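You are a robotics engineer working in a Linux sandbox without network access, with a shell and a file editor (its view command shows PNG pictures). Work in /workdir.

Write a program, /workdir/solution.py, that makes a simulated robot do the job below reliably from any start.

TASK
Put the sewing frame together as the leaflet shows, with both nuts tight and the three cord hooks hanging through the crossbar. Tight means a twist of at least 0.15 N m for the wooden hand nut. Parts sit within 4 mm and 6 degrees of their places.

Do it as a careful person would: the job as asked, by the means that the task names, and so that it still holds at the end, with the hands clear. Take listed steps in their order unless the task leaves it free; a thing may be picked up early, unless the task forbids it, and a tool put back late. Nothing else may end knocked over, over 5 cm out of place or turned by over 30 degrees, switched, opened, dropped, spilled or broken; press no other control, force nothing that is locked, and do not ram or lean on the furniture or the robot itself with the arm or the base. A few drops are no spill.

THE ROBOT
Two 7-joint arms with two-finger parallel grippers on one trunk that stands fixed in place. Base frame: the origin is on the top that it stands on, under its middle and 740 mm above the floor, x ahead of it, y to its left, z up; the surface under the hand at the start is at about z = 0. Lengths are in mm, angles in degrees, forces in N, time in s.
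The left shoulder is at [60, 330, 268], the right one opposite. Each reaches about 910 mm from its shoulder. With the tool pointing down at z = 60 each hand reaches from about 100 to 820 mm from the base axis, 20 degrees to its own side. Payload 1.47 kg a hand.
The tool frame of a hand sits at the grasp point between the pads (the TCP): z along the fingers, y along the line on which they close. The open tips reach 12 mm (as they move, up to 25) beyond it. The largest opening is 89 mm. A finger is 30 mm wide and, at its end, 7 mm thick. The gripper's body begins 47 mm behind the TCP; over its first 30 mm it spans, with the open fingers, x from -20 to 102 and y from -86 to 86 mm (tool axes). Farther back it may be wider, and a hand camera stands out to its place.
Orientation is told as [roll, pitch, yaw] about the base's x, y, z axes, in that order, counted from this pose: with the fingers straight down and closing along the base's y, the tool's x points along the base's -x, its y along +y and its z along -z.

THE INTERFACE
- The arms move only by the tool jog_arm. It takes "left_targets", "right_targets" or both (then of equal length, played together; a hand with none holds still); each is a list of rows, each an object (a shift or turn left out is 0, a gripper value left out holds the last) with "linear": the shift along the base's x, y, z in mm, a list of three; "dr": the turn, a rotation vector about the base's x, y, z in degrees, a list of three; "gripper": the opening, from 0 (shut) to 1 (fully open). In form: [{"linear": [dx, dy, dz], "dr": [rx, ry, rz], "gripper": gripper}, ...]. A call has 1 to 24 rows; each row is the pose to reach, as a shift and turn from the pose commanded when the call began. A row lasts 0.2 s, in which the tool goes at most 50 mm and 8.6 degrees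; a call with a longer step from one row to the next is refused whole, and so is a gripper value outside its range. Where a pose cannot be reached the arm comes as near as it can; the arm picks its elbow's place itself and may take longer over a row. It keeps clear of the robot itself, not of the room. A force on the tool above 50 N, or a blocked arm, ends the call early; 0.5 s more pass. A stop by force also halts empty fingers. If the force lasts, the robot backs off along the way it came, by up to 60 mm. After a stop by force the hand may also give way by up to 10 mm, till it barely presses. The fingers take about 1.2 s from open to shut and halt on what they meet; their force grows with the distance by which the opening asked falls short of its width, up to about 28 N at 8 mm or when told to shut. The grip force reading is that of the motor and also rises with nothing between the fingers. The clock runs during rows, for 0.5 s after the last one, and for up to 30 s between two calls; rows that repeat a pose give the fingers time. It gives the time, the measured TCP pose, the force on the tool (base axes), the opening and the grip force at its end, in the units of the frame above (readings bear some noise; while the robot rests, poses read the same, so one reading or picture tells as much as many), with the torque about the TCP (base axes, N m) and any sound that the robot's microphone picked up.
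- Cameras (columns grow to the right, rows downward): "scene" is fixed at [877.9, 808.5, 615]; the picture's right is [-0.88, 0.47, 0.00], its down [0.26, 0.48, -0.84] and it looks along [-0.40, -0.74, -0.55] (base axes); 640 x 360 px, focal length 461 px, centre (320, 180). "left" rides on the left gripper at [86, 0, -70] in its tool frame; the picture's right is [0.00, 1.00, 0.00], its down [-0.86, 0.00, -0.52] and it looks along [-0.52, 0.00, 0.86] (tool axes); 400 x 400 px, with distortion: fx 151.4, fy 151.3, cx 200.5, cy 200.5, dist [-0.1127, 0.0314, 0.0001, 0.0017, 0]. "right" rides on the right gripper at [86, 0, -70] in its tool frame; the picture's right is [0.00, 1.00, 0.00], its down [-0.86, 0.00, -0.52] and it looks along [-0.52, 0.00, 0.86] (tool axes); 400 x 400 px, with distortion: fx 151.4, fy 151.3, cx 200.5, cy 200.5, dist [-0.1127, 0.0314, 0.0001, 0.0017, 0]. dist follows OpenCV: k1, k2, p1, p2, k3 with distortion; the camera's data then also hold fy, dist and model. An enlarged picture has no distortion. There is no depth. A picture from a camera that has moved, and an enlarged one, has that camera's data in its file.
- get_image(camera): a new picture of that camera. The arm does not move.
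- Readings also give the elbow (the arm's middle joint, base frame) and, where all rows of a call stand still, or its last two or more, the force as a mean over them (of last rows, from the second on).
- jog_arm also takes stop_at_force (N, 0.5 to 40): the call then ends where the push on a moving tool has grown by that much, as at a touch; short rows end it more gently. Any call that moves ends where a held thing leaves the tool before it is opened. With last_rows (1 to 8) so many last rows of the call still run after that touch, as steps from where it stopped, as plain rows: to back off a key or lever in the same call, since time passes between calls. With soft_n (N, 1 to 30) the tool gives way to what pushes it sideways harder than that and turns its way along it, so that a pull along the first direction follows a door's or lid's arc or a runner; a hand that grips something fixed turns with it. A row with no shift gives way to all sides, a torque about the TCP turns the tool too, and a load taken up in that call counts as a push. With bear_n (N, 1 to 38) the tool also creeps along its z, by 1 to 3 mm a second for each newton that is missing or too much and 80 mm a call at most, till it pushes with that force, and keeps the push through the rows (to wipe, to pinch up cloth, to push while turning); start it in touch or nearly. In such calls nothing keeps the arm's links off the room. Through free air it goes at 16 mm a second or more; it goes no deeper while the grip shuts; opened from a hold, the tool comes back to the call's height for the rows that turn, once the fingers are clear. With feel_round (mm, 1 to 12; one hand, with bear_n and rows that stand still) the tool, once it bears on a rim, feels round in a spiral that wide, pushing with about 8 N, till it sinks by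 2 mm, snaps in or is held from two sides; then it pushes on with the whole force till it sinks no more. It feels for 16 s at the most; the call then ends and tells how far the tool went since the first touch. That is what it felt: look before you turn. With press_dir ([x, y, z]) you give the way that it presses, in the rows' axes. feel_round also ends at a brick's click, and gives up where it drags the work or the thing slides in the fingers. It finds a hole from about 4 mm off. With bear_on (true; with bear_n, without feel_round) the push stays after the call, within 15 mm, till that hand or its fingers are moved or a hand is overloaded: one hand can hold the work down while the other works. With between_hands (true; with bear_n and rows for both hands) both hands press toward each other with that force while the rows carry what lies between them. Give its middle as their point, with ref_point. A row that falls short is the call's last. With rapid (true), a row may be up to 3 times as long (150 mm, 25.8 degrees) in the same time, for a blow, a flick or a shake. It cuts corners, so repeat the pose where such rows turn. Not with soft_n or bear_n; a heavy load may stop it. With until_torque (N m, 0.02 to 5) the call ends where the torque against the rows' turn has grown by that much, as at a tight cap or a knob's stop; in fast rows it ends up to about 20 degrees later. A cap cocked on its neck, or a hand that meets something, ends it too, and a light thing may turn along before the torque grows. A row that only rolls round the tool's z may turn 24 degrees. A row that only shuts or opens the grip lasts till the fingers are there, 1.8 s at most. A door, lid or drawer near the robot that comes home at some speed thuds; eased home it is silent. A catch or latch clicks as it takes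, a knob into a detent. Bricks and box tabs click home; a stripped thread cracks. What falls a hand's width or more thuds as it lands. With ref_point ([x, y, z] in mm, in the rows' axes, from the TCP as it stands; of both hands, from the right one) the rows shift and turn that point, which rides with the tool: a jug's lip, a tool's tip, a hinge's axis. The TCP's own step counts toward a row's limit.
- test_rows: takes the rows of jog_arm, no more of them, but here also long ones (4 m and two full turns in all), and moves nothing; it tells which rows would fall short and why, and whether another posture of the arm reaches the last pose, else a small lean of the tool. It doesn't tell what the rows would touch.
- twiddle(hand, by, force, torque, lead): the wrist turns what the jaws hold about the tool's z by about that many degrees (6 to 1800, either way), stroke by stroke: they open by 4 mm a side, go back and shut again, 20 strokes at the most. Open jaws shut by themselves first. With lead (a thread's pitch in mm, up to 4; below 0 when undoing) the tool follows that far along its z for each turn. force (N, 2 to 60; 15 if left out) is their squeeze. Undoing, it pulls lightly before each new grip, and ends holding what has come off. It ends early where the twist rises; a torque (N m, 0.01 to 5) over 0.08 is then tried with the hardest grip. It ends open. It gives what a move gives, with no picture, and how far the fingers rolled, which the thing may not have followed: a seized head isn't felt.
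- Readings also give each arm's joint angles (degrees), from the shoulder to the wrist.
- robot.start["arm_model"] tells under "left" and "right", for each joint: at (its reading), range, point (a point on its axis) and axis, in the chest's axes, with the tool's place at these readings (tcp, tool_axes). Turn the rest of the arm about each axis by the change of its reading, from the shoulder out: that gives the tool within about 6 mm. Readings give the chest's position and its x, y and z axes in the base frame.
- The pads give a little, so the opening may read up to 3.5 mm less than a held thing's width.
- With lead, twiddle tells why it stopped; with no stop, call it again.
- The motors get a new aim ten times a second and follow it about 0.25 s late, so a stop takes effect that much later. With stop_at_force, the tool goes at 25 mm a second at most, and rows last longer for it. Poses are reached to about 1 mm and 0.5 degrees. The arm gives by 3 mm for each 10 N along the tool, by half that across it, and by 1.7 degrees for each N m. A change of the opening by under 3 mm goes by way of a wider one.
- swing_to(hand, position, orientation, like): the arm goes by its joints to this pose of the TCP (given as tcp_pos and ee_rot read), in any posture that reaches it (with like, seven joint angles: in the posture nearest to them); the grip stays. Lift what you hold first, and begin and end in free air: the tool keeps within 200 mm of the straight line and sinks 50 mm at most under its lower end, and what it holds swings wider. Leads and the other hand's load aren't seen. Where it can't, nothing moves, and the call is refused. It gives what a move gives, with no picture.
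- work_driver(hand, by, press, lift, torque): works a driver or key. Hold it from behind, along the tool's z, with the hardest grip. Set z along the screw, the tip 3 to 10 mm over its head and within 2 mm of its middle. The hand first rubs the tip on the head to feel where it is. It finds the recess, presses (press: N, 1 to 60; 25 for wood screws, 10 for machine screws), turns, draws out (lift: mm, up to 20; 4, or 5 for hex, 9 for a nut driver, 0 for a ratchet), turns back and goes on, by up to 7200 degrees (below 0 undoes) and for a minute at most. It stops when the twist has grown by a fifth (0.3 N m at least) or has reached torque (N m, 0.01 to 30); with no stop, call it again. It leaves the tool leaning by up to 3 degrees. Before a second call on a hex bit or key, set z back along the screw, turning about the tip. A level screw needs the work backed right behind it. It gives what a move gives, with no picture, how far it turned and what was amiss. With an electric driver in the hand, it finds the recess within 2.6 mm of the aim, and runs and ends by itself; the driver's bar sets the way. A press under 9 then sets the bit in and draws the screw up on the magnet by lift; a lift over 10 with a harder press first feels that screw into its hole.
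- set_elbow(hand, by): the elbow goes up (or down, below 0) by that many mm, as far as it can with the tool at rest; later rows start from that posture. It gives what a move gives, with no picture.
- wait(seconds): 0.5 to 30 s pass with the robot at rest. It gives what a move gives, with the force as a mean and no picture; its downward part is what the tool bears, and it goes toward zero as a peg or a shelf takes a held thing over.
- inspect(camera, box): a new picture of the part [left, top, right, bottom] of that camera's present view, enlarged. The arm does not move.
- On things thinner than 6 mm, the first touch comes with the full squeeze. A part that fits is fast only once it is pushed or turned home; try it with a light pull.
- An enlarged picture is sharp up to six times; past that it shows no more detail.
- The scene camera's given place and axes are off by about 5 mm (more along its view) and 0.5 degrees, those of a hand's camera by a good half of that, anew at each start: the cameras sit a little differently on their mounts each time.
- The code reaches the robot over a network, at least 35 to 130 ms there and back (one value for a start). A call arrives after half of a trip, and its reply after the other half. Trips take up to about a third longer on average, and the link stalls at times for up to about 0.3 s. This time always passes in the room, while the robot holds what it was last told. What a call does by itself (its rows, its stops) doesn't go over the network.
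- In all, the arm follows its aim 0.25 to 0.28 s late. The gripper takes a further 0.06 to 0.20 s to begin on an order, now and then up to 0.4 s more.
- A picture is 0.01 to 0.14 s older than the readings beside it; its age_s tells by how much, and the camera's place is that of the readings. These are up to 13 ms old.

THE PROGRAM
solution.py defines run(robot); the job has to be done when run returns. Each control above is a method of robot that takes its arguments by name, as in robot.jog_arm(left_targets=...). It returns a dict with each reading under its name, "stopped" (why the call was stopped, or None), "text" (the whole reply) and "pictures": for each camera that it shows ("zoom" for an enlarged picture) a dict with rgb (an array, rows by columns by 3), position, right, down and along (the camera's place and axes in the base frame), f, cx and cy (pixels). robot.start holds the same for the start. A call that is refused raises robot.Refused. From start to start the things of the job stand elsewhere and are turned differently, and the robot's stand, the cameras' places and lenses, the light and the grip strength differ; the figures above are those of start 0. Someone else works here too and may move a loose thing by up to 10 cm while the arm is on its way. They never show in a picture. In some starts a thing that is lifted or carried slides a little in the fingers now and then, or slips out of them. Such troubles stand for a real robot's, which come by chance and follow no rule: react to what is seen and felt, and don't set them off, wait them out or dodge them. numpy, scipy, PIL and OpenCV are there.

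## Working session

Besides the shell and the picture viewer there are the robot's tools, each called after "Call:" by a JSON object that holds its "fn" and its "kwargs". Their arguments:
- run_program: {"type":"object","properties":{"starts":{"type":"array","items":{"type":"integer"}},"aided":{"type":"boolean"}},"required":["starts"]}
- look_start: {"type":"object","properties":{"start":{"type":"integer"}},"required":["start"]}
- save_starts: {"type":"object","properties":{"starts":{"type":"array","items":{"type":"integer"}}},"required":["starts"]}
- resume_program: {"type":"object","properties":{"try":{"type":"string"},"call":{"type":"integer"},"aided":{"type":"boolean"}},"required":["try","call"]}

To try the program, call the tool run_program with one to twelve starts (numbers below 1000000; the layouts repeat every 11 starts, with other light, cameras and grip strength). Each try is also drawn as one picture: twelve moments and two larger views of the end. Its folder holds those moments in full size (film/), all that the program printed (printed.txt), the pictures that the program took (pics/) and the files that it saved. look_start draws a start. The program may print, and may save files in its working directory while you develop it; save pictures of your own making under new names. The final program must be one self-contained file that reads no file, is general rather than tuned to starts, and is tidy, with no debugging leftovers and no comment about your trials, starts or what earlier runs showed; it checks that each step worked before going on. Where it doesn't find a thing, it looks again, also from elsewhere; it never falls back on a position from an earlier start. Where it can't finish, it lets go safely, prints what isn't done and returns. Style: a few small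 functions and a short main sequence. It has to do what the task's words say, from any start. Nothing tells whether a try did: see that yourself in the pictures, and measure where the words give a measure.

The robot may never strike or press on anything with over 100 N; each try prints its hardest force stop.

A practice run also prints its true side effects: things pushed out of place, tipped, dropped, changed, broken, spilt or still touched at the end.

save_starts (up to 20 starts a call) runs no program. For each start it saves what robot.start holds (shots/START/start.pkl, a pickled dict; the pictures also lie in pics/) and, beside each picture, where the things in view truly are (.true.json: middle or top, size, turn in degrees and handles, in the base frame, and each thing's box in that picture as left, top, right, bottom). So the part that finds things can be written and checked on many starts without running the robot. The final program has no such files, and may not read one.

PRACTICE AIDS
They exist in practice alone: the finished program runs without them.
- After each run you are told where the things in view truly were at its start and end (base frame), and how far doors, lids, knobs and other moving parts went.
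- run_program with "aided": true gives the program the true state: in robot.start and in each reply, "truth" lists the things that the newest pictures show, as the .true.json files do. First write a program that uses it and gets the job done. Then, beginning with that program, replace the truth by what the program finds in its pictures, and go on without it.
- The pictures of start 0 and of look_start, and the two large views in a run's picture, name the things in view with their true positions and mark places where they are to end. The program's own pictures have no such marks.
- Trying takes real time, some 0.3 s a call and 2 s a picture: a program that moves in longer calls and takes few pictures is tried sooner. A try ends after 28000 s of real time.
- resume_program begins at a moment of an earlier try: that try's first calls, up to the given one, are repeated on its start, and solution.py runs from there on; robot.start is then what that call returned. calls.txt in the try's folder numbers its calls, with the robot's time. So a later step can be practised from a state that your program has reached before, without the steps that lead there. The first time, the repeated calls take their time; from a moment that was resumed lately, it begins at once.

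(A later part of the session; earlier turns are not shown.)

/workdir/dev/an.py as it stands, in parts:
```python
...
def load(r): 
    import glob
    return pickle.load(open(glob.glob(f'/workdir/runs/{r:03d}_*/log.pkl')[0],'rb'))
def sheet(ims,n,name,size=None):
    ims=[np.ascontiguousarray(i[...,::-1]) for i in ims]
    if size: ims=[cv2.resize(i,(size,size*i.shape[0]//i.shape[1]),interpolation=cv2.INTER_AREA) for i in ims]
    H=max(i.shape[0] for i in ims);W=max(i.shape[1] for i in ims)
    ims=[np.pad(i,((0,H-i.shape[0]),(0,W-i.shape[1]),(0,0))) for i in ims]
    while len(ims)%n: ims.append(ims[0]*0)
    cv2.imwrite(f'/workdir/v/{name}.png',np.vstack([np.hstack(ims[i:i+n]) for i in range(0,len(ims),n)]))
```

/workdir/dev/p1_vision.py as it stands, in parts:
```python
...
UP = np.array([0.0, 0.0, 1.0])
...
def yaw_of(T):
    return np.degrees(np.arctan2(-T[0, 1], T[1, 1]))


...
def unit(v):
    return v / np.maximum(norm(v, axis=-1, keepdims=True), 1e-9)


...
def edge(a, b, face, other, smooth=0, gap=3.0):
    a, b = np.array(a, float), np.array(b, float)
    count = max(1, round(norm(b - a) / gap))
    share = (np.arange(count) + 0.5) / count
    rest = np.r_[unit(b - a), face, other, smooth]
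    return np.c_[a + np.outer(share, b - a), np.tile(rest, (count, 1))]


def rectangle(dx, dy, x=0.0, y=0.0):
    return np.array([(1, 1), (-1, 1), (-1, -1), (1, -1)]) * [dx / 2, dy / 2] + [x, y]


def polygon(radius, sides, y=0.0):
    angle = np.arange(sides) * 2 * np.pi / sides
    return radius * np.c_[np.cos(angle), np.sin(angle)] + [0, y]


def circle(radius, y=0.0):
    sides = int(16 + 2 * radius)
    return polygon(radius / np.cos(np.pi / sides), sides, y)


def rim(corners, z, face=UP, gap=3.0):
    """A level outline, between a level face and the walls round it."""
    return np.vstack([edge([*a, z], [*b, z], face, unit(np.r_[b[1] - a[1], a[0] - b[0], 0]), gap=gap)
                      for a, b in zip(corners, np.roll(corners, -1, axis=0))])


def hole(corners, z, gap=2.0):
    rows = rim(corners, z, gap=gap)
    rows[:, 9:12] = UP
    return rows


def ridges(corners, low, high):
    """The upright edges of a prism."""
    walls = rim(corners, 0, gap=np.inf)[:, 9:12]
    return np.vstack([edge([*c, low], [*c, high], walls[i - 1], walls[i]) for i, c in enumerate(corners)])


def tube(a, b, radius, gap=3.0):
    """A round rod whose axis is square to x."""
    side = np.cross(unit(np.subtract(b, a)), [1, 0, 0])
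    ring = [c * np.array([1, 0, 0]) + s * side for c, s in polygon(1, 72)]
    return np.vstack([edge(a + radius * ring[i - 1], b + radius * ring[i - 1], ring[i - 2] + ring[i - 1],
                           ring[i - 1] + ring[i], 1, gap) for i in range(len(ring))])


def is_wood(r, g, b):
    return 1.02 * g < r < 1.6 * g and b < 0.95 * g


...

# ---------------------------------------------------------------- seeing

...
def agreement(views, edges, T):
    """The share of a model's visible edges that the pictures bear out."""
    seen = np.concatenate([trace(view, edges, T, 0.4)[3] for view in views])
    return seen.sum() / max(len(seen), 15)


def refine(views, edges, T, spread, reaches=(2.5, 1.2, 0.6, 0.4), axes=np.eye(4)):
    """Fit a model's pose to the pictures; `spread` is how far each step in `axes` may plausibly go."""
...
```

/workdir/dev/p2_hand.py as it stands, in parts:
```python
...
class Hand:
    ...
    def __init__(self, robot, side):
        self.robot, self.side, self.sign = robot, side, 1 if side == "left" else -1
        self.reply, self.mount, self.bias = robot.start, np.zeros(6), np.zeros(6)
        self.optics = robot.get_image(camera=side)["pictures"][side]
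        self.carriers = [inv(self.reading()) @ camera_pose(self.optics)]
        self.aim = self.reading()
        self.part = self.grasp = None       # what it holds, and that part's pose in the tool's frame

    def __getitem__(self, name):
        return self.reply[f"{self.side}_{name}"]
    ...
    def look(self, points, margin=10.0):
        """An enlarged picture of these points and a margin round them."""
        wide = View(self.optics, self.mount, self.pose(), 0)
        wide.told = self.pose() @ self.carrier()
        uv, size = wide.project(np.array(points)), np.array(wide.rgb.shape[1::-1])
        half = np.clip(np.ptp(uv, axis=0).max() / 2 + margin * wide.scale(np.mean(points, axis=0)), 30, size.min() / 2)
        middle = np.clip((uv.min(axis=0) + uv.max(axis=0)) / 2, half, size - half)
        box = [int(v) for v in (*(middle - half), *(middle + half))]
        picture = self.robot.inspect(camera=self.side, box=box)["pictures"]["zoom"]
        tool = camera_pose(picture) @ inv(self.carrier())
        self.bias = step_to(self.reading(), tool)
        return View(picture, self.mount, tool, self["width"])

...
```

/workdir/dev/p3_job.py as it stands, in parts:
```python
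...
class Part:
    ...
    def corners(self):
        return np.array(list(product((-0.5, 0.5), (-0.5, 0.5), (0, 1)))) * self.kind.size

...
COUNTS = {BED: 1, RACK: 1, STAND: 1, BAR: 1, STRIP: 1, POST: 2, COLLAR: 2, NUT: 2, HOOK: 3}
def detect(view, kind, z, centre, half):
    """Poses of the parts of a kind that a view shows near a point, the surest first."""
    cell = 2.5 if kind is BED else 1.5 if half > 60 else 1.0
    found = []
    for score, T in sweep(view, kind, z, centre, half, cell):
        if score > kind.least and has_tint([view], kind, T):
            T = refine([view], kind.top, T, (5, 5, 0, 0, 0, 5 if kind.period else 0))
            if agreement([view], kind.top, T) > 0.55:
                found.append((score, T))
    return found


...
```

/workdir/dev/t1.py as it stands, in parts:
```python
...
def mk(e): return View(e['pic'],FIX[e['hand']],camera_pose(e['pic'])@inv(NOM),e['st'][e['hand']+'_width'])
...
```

```bash
cd /workdir; cat dev/t1.py; cat dev/an.py; cat dev/base.py; ls runs; ls shots shots/0; cat shots/0/pics/*scene*.true.json | head -120
```

```text
from an import load,sheet
from p1_vision import *
import time
np.set_printoptions(precision=2,suppress=True,linewidth=200)
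NOM=pose([86.2,0,-70]); NOM[:3,:3]=np.array([[0,1,0],[-.8563,0,-.5165],[-.5165,0,.8563]]).T
FIX={'left':np.array([.51,-3.36,-1.79,.01,-.21,-.25]),'right':np.array([2.16,-4.63,3.55,.05,.14,.05])}
def mk(e): return View(e['pic'],FIX[e['hand']],camera_pose(e['pic'])@inv(NOM),e['st'][e['hand']+'_width'])
def draw(v,edges,T,k=1):
    im=cv2.resize(v.picture['rgb'],None,fx=k,fy=k,interpolation=cv2.INTER_CUBIC)
    pts,f,a,seen=trace(v,edges,T,.4)
    for u,s in zip(v.project(placed(T,pts)),seen): cv2.circle(im,(int((u[0]+.5)*k*16-8),int((u[1]+.5)*k*16-8)),14,(0,0,255) if s else (255,0,255),-1,cv2.LINE_AA,4)
    return im
if __name__=='__main__':
  L=load(4)
  for i,kind,c,half in[(10,BED,(420,127),200),(10,BAR,(500,127),200),(10,STRIP,(500,127),200),(12,STRIP,(500,372),120),(12,NUT,(500,372),120),(12,COLLAR,(500,372),120),(13,HOOK,(353,372),90),(14,POST,(388,-118),120),(15,POST,(388,-118),120),(17,COLLAR,(513,-118),90),(17,NUT,(513,-118),90)]+[(0,k,(450,250),250) for k in(BED,BAR,STRIP,NUT,HOOK,COLLAR)]:
    v=mk(L[i]); t=time.time()
    C=sweep(v,kind,kind.rest,c,half); t1=time.time()-t
    print(i,L[i]['tag'],kind.name,len(C),round(t1,2))
    for s,T in [c for c in C if has_tint([v],kind,c[1])][:4]:
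        t=time.time(); T2=refine([v],kind.top,T,[5,5,0,0,0,5 if kind.period else 0])
        print('    ',round(s,2),T2[:3,3],round(yaw_of(T2),2),round(agreement([v],kind.top,T2),2),round(agreement([v],kind.edges,T2),2),round(time.time()-t,2))
import sys; sys.path.insert(0,'/workdir/dev')
from base import *
def load(r): 
    import glob
    return pickle.load(open(glob.glob(f'/workdir/runs/{r:03d}_*/log.pkl')[0],'rb'))
def sheet(ims,n,name,size=None):
    ims=[np.ascontiguousarray(i[...,::-1]) for i in ims]
    if size: ims=[cv2.resize(i,(size,size*i.shape[0]//i.shape[1]),interpolation=cv2.INTER_AREA) for i in ims]
    H=max(i.shape[0] for i in ims);W=max(i.shape[1] for i in ims)
    ims=[np.pad(i,((0,H-i.shape[0]),(0,W-i.shape[1]),(0,0))) for i in ims]
    while len(ims)%n: ims.append(ims[0]*0)
    cv2.imwrite(f'/workdir/v/{name}.png',np.vstack([np.hstack(ims[i:i+n]) for i in range(0,len(ims),n)]))
import numpy as np, cv2, pickle, time
from scipy.spatial.transform import Rotation as Rot
np.set_printoptions(precision=2,suppress=True,linewidth=200)
R0=np.diag([-1.,1,-1])
def ori(yaw=0,pitch=0,roll=0): return Rot.from_euler('xyz',[roll,pitch,yaw],degrees=True).as_matrix()@R0
class Bot:
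    def __init__(s,robot):
        s.r=robot; s.st=dict(robot.start); s.log=[]; s.w={'left':1,'right':1}
    def call(s,name,**k):
        r=getattr(s.r,name)(**k)
        s.st.update({a:b for a,b in r.items() if a!='pictures'}); s.last=r
        return r
    def p(s,h): return np.array(s.st[h+'_tcp_pos'])
    def R(s,h):
        a=s.st[h+'_ee_rot']; return ori(a[2],a[1],a[0])
    def f(s,h): return np.array(s.st[h+'_contact_force'])
    def show(s,h,tag=''):
        t=s.st
        print(f"{tag:10s} t={t['time']} {h} p={t[h+'_tcp_pos']} r={t[h+'_ee_rot']} F={t[h+'_contact_force']} T={t[h+'_torque']} w={t[h+'_width']} g={t[h+'_gripper_force']} stop={t['stopped']}", {k:v for k,v in s.last.items() if 'sound' in k})
    def rel(s,h,d,dr=(0,0,0),step=30,hold=0,g=None,**k):
        d=np.array(d,float); dr=np.array(dr,float)
        n=max(1,int(np.ceil(np.linalg.norm(d)/step)),int(np.ceil(np.linalg.norm(dr)/8)))
        m=int(np.ceil(n/(24-hold))); n=int(np.ceil(n/m))
        for j in range(m):
            rows=[{'linear':(d/m*i/n).tolist(),'dr':(dr/m*i/n).tolist()} for i in range(1,n+1)]
            if j==m-1: rows+=[dict(rows[-1]) for _ in range(hold)]
            if g is not None:
                for r in rows: r['gripper']=g
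            r=s.call('jog_arm',**{h+'_targets':rows},**k)
            if r['stopped']: break
        return r
    def go(s,h,p,R=None,fix=0,**k):
        R=s.R(h) if R is None else R
        for i in range(1+fix):
            dr=Rot.from_matrix(R@s.R(h).T).as_rotvec(degrees=True)
            r=s.rel(h,np.array(p)-s.p(h),dr,**k)
        return r
    def grip(s,h,g): return s.call('jog_arm',**{h+'_targets':[{'gripper':g}]})
    def keep(s,tag,h,pic):
        s.log.append(dict(tag=tag,hand=h,pic=pic,st=dict(s.st)))
        return pic
    def img(s,c,tag=''):
        return s.keep(tag,c,s.call('get_image',camera=c)['pictures'][c])
    def zoom(s,c,P,half,tag=''):
        if c=='scene':
            q=s.r.start['pictures']['scene']; C=q['position']; M=np.array([q['right'],q['down'],q['along']])
            v=M@(np.array(P)-C); u=v[:2]/v[2]*q['f']+[q['cx'],q['cy']]; hh=half/v[2]*q['f']; W,H=640,360; hx=hh*16/9
        else:
            q=s.r.start['pictures'][c]
            R=s.R(c); C=s.p(c)+R@[86,0,-70]; M=np.array([[0,1,0],[-.8555,0,-.5178],[-.5178,0,.8555]])@R.T
            v=M@(np.array(P)-C); x=v[:2]/v[2]; r2=x@x; x=x*(1+q['dist'][0]*r2+q['dist'][1]*r2*r2)
            u=x*q['f']+[q['cx'],q['cy']]; hh=hx=half/v[2]*q['f']; W=H=400
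        box=[int(max(0,u[0]-hx)),int(max(0,u[1]-hh)),int(min(W,u[0]+hx)),int(min(H,u[1]+hh))]
        r=s.call('inspect',camera=c,box=box); pic=r['pictures']['zoom']; pic['box']=box
        return s.keep(tag,c,pic)
    def save(s): pickle.dump(s.log,open('log.pkl','wb'))
    def truth(s,name): return [t for t in s.st['truth'] if t['name']==name] if isinstance(s.st['truth'],list) else s.st['truth']
def like(h,p,yaw):
    sg=1 if h=='right' else -1
    az=np.degrees(np.arctan2(p[1]+330*sg,p[0]-60))*sg
    j7=(az-sg*(yaw-180)+180)%360-180
    return [az,0,0,105,0,80,j7]
def swing(b,h,p,yaw=180):
    r=b.call('swing_to',hand=h,position=[float(v) for v in p],orientation=[0,0,(yaw+180)%360-180],like=[float(v) for v in like(h,p,yaw)])
    b.show(h,'swing'); print('    ',b.st[h+'_joint angles'],b.st[h+'_elbow'])
002_start0
003_start0
004_start0
005_start0
006_start0
shots:
0
1
10
2
3
4
5
6
7
8
9

shots/0:
pics
start.pkl
{"time_s": 0.0, "things": [{"name": "upright", "centre": [388.0, -158.0, 121.0], "size": [28.0, 28.0, 210.0], "yaw": 90.0, "tilt": 0, "foot_top_z": [16.0, 226.0], "box": [303, 71, 314, 138]}, {"name": "upright", "centre": [388.0, -78.0, 121.0], "size": [28.0, 28.0, 210.0], "yaw": 90.0, "tilt": 0, "foot_top_z": [16.0, 226.0], "box": [317, 92, 328, 152]}, {"name": "collar", "centre": [513.0, -158.0, 18.0], "size": [36.0, 36.0, 11.0], "yaw": 90.0, "tilt": 0, "foot_top_z": [12.0, 23.0], "box": [259, 150, 273, 161]}, {"name": "collar", "centre": [513.0, -78.0, 18.0], "size": [36.0, 36.0, 11.0], "yaw": 90.0, "tilt": 0, "foot_top_z": [12.0, 23.0], "box": [271, 164, 286, 176]}, {"name": "crossbar", "centre": [538.0, 127.0, 27.0], "size": [262.0, 26.0, 14.0], "yaw": 90.0, "tilt": 0, "foot_top_z": [20.0, 34.0], "box": [276, 180, 344, 256]}, {"name": "cord hook", "centre":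 [353.0, 327.0, 57.0], "size": [20.0, 20.0, 61.0], "yaw": 90.0, "tilt": 0, "foot_top_z": [27.0, 88.0], "box": [436, 214, 449, 243]}, {"name": "cord hook", "centre": [353.0, 372.0, 57.0], "size": [20.0, 20.0, 61.0], "yaw": 90.0, "tilt": 0, "foot_top_z": [27.0, 88.0], "box": [452, 228, 466, 257]}, {"name": "cord hook", "centre": [353.0, 417.0, 57.0], "size": [20.0, 20.0, 61.0], "yaw": 90.0, "tilt": 0, "foot_top_z": [27.0, 88.0], "box": [469, 242, 484, 272]}, {"name": "fence strip", "centre": [538.0, 372.0, 23.0], "size": [158.0, 12.0, 22.0], "yaw": 90.0, "tilt": 0, "foot_top_z": [12.0, 34.0], "box": [345, 260, 402, 331]}, {"name": "wooden hand nut", "centre": [453.0, 332.0, 20.0], "size": [34.0, 39.0, 16.0], "yaw": 90.0, "tilt": 0, "foot_top_z": [12.0, 28.0], "box": [388, 253, 408, 274]}, {"name": "wooden hand nut", "centre": [453.0, 412.0, 20.0], "size": [34.0, 39.0, 16.0], "yaw": 90.0, "tilt": 0, "foot_top_z": [12.0, 28.0], "box": [414, 281, 437, 304]}, {"name": "frame bed", "centre": [398.0, 127.0, 30.0], "size": [274.0, 130.0, 36.0], "yaw": 90.0, "tilt": 0, "foot_top_z": [12.0, 48.0], "box": [309, 154, 427, 246]}, {"name": "green work board", "centre": [448.0, 127.0, 38.0], "size": [680.0, 300.0, 76.0], "yaw": 90.0, "tilt": 0, "foot_top_z": [0.0, 76.0], "box": [228, 131, 513, 358]}, {"name": "leaflet", "centre": [180.0, 4.0, 133.0], "size": [420.0, 193.0, 265.0], "yaw": 90.0, "tilt": 0, "foot_top_z": [0.0, 265.0], "box": [336, 34, 493, 211]}]}
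```

View /workdir/start0/pics/000_scene.png

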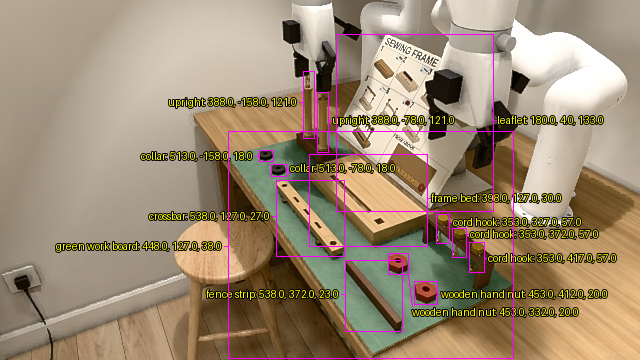

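```bash
cd /workdir/dev; python -c "
from an import *
L=load(4)
for i,e in enumerate(L): print(i,e['tag'],e['hand'],e['pic']['rgb'].shape,round(e['pic']['f']),e['st'][e['hand']+'_tcp_pos'],e['st'][e['hand']+'_ee_rot'])
sheet([L[i]['pic']['rgb'] for i in (0,1,12,13,14,15,16,17)],4,'a',400)
L=load(6)
for i,e in enumerate(L): print(i,e['tag'],e['hand'],e['pic']['rgb'].shape,round(e['pic']['f']),e['st'][e['hand']+'_tcp_pos'],e['st'][e['hand']+'_ee_rot'])
"
```

```text
0 top left (400, 400, 3) 151 [399.9, 330.1, 360.0] [0.0, -0.1, -179.8]
1 top right (400, 400, 3) 151 [400.0, -300.0, 359.7] [0.0, 0.0, -180.0]Traceback (most recent call last):
  File "<string>", line 4, in <module>
    for i,e in enumerate(L): print(i,e['tag'],e['hand'],e['pic']['rgb'].shape,round(e['pic']['f']),e['st'][e['hand']+'_tcp_pos'],e['st'][e['hand']+'_ee_rot'])
                                                                                                   ~~~~~~~^^^^^^^^^^^^^^^^^^^^^^
KeyError: 'scene_tcp_pos'
```

View /workdir/v/a.png

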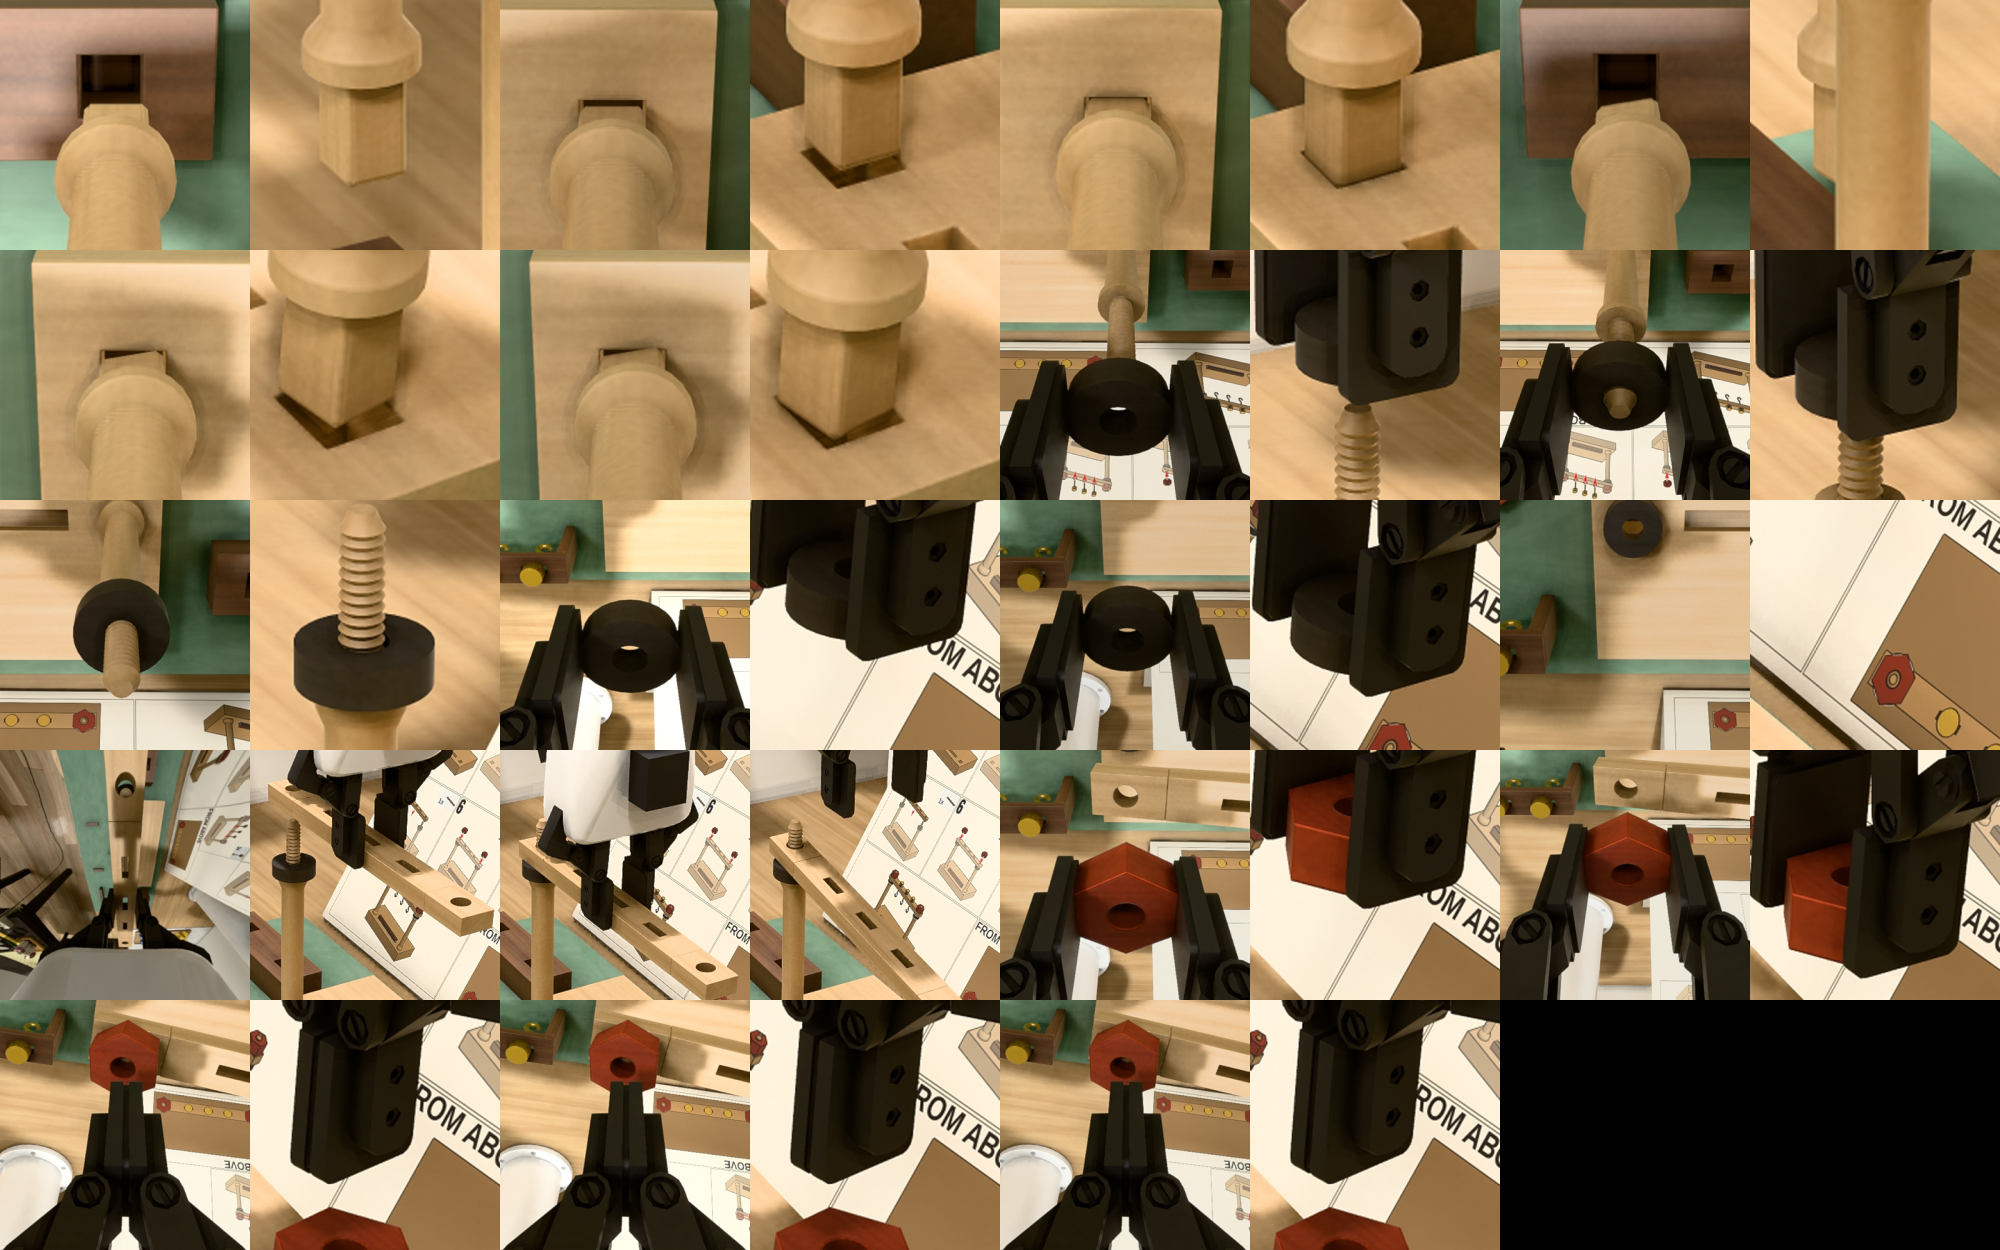

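```bash
cd /workdir/dev; python -c "
from an import *
L=load(4)
for i,e in enumerate(L):
  if e['hand']!='scene': print(i,e['tag'],e['hand'],round(e['pic']['f']),e['st'][e['hand']+'_tcp_pos'],e['st'][e['hand']+'_ee_rot'])
sheet([L[i]['pic']['rgb'] for i in (0,1,12,13,14,15,16,17)],4,'a',400)
L=load(6)
for i,e in enumerate(L):
  if e['hand']!='scene' and i<22: print(i,e['tag'],e['hand'],round(e['pic']['f']),e['st'][e['hand']+'_tcp_pos'],e['st'][e['hand']+'_ee_rot'])
"
```

```text
0 top left 151 [399.9, 330.1, 360.0] [0.0, -0.1, -179.8]
1 top right 151 [400.0, -300.0, 359.7] [0.0, 0.0, -180.0]
3 w left 151 [438.2, 240.2, 201.4] [0.0, -0.2, -179.9]
4 m+ left 1032 [436.3, 237.7, 110.0] [0.1, 0.1, 179.6]
5 g+ left 754 [436.3, 237.7, 110.0] [0.1, 0.1, 179.6]
6 hook left 749 [436.3, 237.7, 110.0] [0.1, 0.1, 179.6]
7 bed left 278 [439.0, 126.5, 200.9] [-0.2, 0.1, -179.7]
8 bed left 260 [438.4, 128.7, 197.8] [0.0, -0.1, 89.8]
9 bed left 264 [439.0, 127.9, 199.1] [0.3, -0.1, -90.9]
10 bed left 378 [437.9, 125.2, 299.0] [0.2, 0.1, 179.9]
11 bar left 277 [538.6, 129.1, 179.5] [-0.3, 0.0, 179.9]
12 strip left 397 [538.9, 372.4, 132.6] [-0.1, 0.0, 179.9]
13 hooks left 694 [538.9, 372.4, 132.6] [-0.1, 0.0, 179.9]
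14 up right 536 [385.7, -118.6, 340.6] [0.1, 0.0, -180.0]
15 up right 572 [543.3, -118.2, 300.6] [0.0, 0.0, -180.0]
16 up right 1242 [543.3, -118.2, 300.6] [0.0, 0.0, -180.0]
17 collars right 674 [540.0, -117.6, 148.3] [0.0, 0.0, -180.0]
18 up right 826 [540.0, -117.6, 148.3] [0.0, 0.0, -180.0]
0 z right 1647 [387.7, -159.5, 266.7] [0.0, -0.1, 179.8]
2 z right 1693 [433.7, 15.1, 241.2] [-0.1, 0.0, -179.8]
4 z right 1647 [434.4, 16.3, 236.4] [0.2, -0.1, -179.8]
6 z left 1647 [387.0, -79.3, 265.4] [0.1, -0.1, 179.7]
8 z left 1693 [433.4, 239.0, 240.8] [0.1, 0.1, -179.8]
10 z left 1693 [434.0, 238.7, 237.8] [0.2, 0.1, -179.9]
12 z right 552 [434.2, 15.7, 267.6] [0.1, -0.1, -179.8]
14 z right 507 [434.4, 15.9, 237.8] [0.1, -0.1, -179.8]
16 z right 816 [433.7, 16.6, 295.6] [0.1, -0.1, -179.8]
18 z left 541 [433.0, 238.1, 266.7] [0.0, 0.0, 179.9]
20 z left 498 [432.1, 239.0, 237.1] [0.0, 0.0, 179.9]
```

View /workdir/v/a.png

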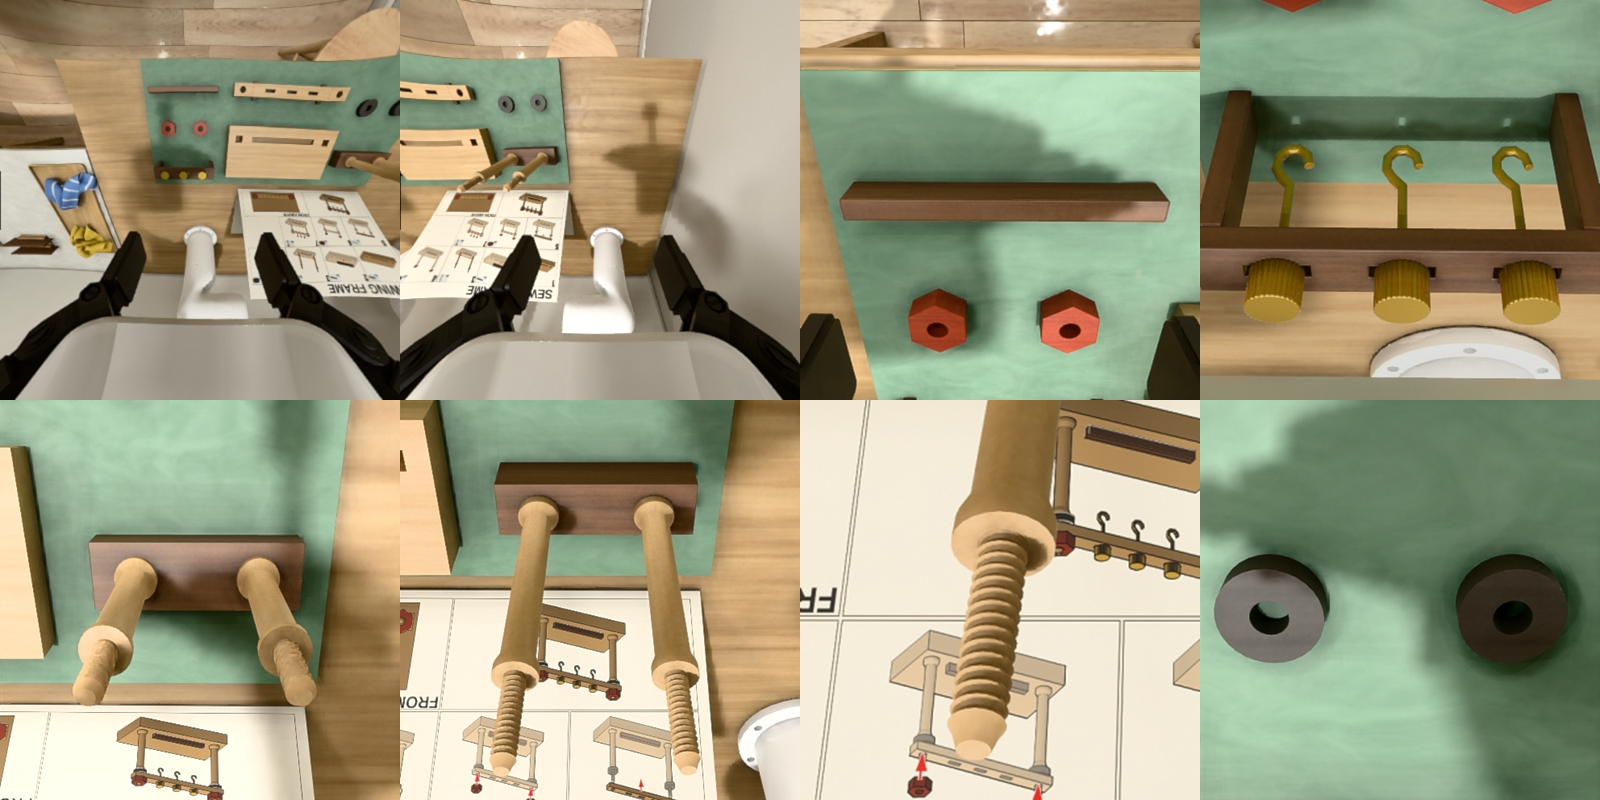

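```bash
cd /workdir/dev; python - <<'E'
import re
s=open('p1_vision.py').read()
a=s.index('def is_wood'); b=s.index('# ---------------------------------------------------------------- seeing')
new='''def box(size):
    return np.array(list(product((-0.5, 0.5), (-0.5, 0.5), (0, 1)))) * size


def is_wood(r, g, b):
    return 1.0 * g < r < 1.6 * g and b < 0.97 * g


def is_brown(r, g, b):
    return r > 1.02 * g


def is_red(r, g, b):
    return r > 1.45 * g and b > 0.3 * g


def is_black(r, g, b):
    return g < 1.05 * r + 3 and r < 1.3 * g + 5 and r - b < 32 and g < 175


def is_brass(r, g, b):
    return 0.97 * g < r < 1.45 * g and (b < 0.62 * g or g > 180)


@dataclass(eq=False)
class Kind:
    name: str
    size: tuple             # the box round it
    rest: float             # height of its underside where it is laid out
    period: float           # turn after which it looks the same from above, 0 if round
    top: np.ndarray         # level edges that are seen from above
    tint: Callable          # test of its colour ...
    probes: list            # ... at these points
    sides: list = field(default_factory=list)       # further edges
    hidden: list = field(default_factory=list)      # edges that show once it is out of its holder
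    details: list = field(default_factory=list)     # groups of points that deserve a close look
    least: float = 0.5      # the lowest score in a search that is worth a closer fit

    def __post_init__(self):
        self.edges = np.vstack([self.top, *self.sides])


BOARD_TOP, BED_TOP = 12.0, 36.0
ROW_X, POST_Y, SLOT_Y = 35.0, 112.0, 50.0       # the bed's row of holes, the crossbar's slots
GROOVE_DEPTH, TENON, SHOULDER, POST_LENGTH, PITCH = 9.0, 28.0, 163.5, 210.0, 3.0
COLLAR_HEIGHT, BAR_HEIGHT, NUT_HEIGHT, HOOK_DROP, HOOK_LENGTH = 11.0, 14.0, 16.0, 49.0, 61.0
HEXAGON = polygon(33.9 / np.sqrt(3), 6)
HOOK_WIRE = np.array([(0, y, z) for y, z in [(0, 49), (0, 18), (4.6, 13.4), (6.5, 8.6), (4.6, 3.8), (0, 1.8),
                                             (-4.6, 3.8), (-6.5, 8.6)]])
POST_TIP = np.vstack([rim(circle(3.5), POST_LENGTH, gap=1.5), tube((0, 0, 190), (0, 0, 204), 5.7, 1.5)])

BED = Kind("frame bed", (130, 274, BED_TOP), BOARD_TOP, 360,
           np.vstack([rim(rectangle(130, 274), BED_TOP, gap=6),
                      hole(rectangle(12.9, 159.2, ROW_X), BED_TOP, gap=5),
                      *[hole(rectangle(16.4, 16.4, ROW_X, y), BED_TOP) for y in (-POST_Y, POST_Y)]]),
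           is_wood, [(x, y, BED_TOP) for x in (-40, 0) for y in (-100, 0, 100)], least=0.35)
RACK = Kind("hook rack", (30, 150, 64), BOARD_TOP, 180, rim(rectangle(30, 150), 64, gap=4),
            is_brown, [(0, y, 64) for y in (-68, -22, 22, 68)])
STAND = Kind("stand", (44, 140, 32), BOARD_TOP, 180, rim(rectangle(44, 140), 32, gap=4),
             is_brown, [(x, y, 32) for x in (-15, 15) for y in (-62, 0, 62)])
STRIP = Kind("fence strip", (12, 158, 22), BOARD_TOP, 180,
             np.vstack([rim(rectangle(11.7, 157.4), 22, gap=4),
                        *[edge((-4, y, 22), (4, y, 22), UP, UP, gap=1.2) for y in (-78.7, 78.7)]]),
             is_brown, [(0, y, 22) for y in (-70, -35, 0, 35, 70)])
POST = Kind("upright", (28, 28, POST_LENGTH), 16.0, 0,
            np.vstack([rim(circle(3.5), POST_LENGTH), rim(circle(12), SHOULDER), rim(circle(14), TENON + 5)]),
            is_wood, [(0, 0, z) for z in (50, 80, 110, 140, 170, 200)],
            [tube((0, 0, 45), (0, 0, 145), 9.5, 5), tube((0, 0, 168), (0, 0, 203), 5.7),
             rim(circle(14), TENON, -UP)],
            hidden=[rim(rectangle(15.6, 15.6), 0.8, -UP, gap=0.8), ridges(rectangle(15.8, 15.8), 1, 8)],
            details=[box((28, 28, 35)), box((24, 24, 20)) + UP * 155], least=0.25)
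COLLAR = Kind("collar", (36, 36, COLLAR_HEIGHT), BOARD_TOP, 0,
              np.vstack([rim(circle(18), COLLAR_HEIGHT), hole(circle(6.5), COLLAR_HEIGHT)]),
              is_black, [(*p, COLLAR_HEIGHT) for p in polygon(12, 6)], [rim(circle(18), 0, -UP)], least=0.4)
BAR = Kind("crossbar", (26, 262, BAR_HEIGHT), 20.0, 180,
           np.vstack([rim(rectangle(26, 262), BAR_HEIGHT, gap=5),
                      *[hole(circle(6.65, y), BAR_HEIGHT) for y in (-POST_Y, POST_Y)],
                      *[hole(rectangle(6.6, 22.4, 0, y), BAR_HEIGHT, 2.5) for y in (-SLOT_Y, 0, SLOT_Y)]]),
           is_wood, [(0, y, BAR_HEIGHT) for y in (-125, -80, -25, 25, 80, 125)], least=0.35)
NUT = Kind("hand nut", (39, 34, NUT_HEIGHT), BOARD_TOP, 60,
           np.vstack([rim(HEXAGON, NUT_HEIGHT, gap=2.5), hole(circle(6.3), NUT_HEIGHT)]),
           is_red, [(*p, NUT_HEIGHT) for p in polygon(12, 6)],
           [rim(HEXAGON, 0, -UP), ridges(HEXAGON, 0, NUT_HEIGHT)], least=0.35)
HOOK = Kind("cord hook", (20, 20, HOOK_LENGTH), 27.0, 0, rim(circle(9.8), HOOK_LENGTH),
            is_brass, [(*p, HOOK_LENGTH) for p in polygon(6, 6)],
            [rim(circle(9.8), HOOK_DROP, -UP), tube((0, 0, HOOK_DROP), (0, 0, HOOK_LENGTH), 10, 2)],
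            hidden=[tube(a, b, 1.8, 1.5) for a, b in zip(HOOK_WIRE, HOOK_WIRE[1:])], least=0.4)


'''
s=s[:a]+new+s[b:]
s=s.replace("side = np.cross(unit(np.subtract(b, a)), [1, 0, 0])","side = np.cross(unit(np.subtract(b, a, dtype=float)), [1, 0, 0])")
open('p1_vision.py','w').write(s)
s=open('p3_job.py').read()
s=s.replace("return np.array(list(product((-0.5, 0.5), (-0.5, 0.5), (0, 1)))) * self.kind.size","return box(self.kind.size)")
s=s.replace('''            T = refine([view], kind.top, T, (5, 5, 0, 0, 0, 5 if kind.period else 0))
            if agreement([view], kind.top, T) > 0.55:''','''            T = refine([view], kind.edges, T, (5, 5, 0, 0, 0, 5 if kind.period else 0))
            if agreement([view], kind.edges, T) > 0.55:''')
open('p3_job.py','w').write(s)
s=open('p2_hand.py').read()
s=s.replace("box = [int(v)","frame = [int(v)").replace("box=box)","box=frame)")
s=s.replace("        self.part = self.grasp = None       # what it holds, and that part's pose in the tool's frame\n","        self.part = self.grasp = None       # what it holds, and that part's pose in the tool's frame\n        self.hold_width = 0.0\n")
open('p2_hand.py','w').write(s)
E
cat p1_vision.py p2_hand.py p3_job.py > sol.py
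sed -i 's/from p1_vision import \*/from sol import */' t1.py
cat > t2.py <<'E'
from t1 import *
L=load(4)
for i,c,half in[(0,(450,250),250),(1,(450,-200),250),(14,(388,-118),120),(13,(353,372),100)]:
  v=mk(L[i])
  for kind in COUNTS:
    t=time.time(); F=detect(v,kind,kind.rest,c,half)
    print(i,kind.name,round(time.time()-t,1),' | '.join(f"{s:.2f} {T[:2,3].round(1)} {yaw_of(T):.1f} a{agreement([v],kind.edges,T):.2f}" for s,T in F[:5]))
E
python t2.py
```

```text
0 frame bed 1.3 0.76 [397.1 126.9] -0.1 a1.00 | 0.52 [397.1 110.3] -0.0 a0.70 | 0.49 [397.1 159.5] -0.0 a0.75 | 0.48 [397.1  86.8] -0.0 a0.68 | 0.45 [359.9 127. ] -179.9 a0.82
0 hook rack 1.0 0.72 [354.  372.1] -0.8 a1.00 | 0.69 [446.5 141.3] 1.4 a0.82 | 0.65 [528.9 189.9] 0.2 a0.92 | 0.60 [447.7 119.5] 1.0 a0.88 | 0.60 [528.8 106.6] -0.5 a0.85
0 stand 0.7 0.54 [442.9 193.3] 4.3 a0.80 | 0.51 [239.3 101. ] 0.3 a0.85 | 0.50 [446.4 135.7] 0.4 a0.64
0 crossbar 1.7 0.87 [537.2 126.6] -0.1 a1.00 | 0.46 [537.1  76.4] -0.0 a0.67 | 0.45 [537.2 176.4] -0.0 a0.74 | 0.42 [537.2 113.5] 179.9 a0.80 | 0.41 [537.  152.1] 0.0 a0.70
0 fence strip 0.9 0.84 [429.8 123.6] 0.1 a1.00 | 0.67 [538.8 372.9] 0.0 a0.95 | 0.65 [430.  90.] 0.4 a0.89 | 0.64 [429.8 148.3] 0.1 a0.89 | 0.63 [285.4 103.1] -1.2 a0.87
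0 upright 0.3 0.27 [213.9  24.9] -0.0 a0.74 | 0.25 [265.2  79.4] -0.0 a0.62
0 collar 0.1 
0 hand nut 0.2 0.77 [452.3 412.1] -2.6 a0.96 | 0.73 [452.4 332. ] 0.5 a0.95
0 cord hook 0.2 0.88 [352.8 417. ] -0.0 a0.84 | 0.85 [351.7 327.1] -0.0 a1.00 | 0.70 [352.  372.5] -0.0 a1.00 | 0.61 [530.1 257.5] -0.0 a0.92 | 0.50 [529.6 244.1] -0.0 a0.86
1 frame bed 1.0 
1 hook rack 0.7 0.52 [ 295.1 -143.4] -0.4 a0.68 | 0.51 [ 406.3 -131.1] 0.6 a0.74 | 0.50 [370.1 -61.5] 16.3 a0.82
1 stand 0.8 0.62 [ 389.  -131.5] 2.0 a0.89 | 0.61 [ 387.8 -118.2] 0.1 a0.85 | 0.54 [ 388.3 -147.6] 0.9 a0.80 | 0.53 [ 388.  -100.1] 179.4 a0.85 | 0.51 [ 272.  -140.8] -0.9 a0.72
1 crossbar 1.6 
1 fence strip 0.8 0.55 [ 406.6 -105.4] 0.7 a0.90 | 0.53 [ 343.1 -100.4] 34.7 a0.72 | 0.53 [ 283.1 -131.2] -0.1 a0.83
1 upright 0.4 0.31 [ 387.2 -157. ] -0.0 a0.89 | 0.30 [ 267.  -101.2] -0.0 a0.80 | 0.28 [ 490.4 -373.4] -0.0 a0.58 | 0.28 [535.7  -2.3] -0.0 a0.76 | 0.26 [ 429.6 -195.4] -0.0 a0.56
1 collar 0.1 0.80 [512.3 -77.1] -0.0 a1.00 | 0.75 [ 512.3 -157.2] -0.0 a0.99 | 0.50 [511.9 -88.3] -0.0 a0.59
1 hand nut 0.1 
1 cord hook 0.2 0.71 [528.3 -52.4] -0.0 a0.73 | 0.62 [529.2 -34.8] -0.0 a0.69 | 0.48 [ 483.8 -407.7] -0.0 a0.75 | 0.48 [349.8   9.4] -0.0 a0.78 | 0.46 [455.8 -51.3] -0.0 a0.59
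14 frame bed 0.6 
14 hook rack 0.3 
14 stand 0.3 0.60 [ 387.6 -116.8] -0.1 a0.85 | 0.56 [ 387.6 -134.1] -0.1 a0.79 | 0.52 [387.7 -93.3] -0.0 a0.63 | 0.50 [ 315.5 -111.2] -0.4 a0.70
14 crossbar 0.7 
14 fence strip 0.4 0.76 [386.3 -10.6] 89.9 a0.79 | 0.65 [416.1 -10.7] 89.9 a0.80 | 0.63 [403.9 -10.7] 89.9 a0.73 | 0.53 [ 406.8 -108.9] 0.1 a0.55 | 0.53 [370.4 -10.6] 89.9 a0.70
14 upright 0.1 0.43 [ 387.3 -157.5] -0.0 a0.84 | 0.42 [387.5 -77.5] -0.0 a0.85
14 collar 0.0 
14 hand nut 0.0 
14 cord hook 0.0 0.59 [348.5 -65.8] -0.0 a0.81 | 0.55 [ 322.3 -164.6] -0.0 a0.72
13 frame bed 0.5 
13 hook rack 0.2 
13 stand 0.2 
13 crossbar 0.6 
13 fence strip 0.3 
13 upright 0.0 
13 collar 0.0 
13 hand nut 0.0 
13 cord hook 0.0 
```

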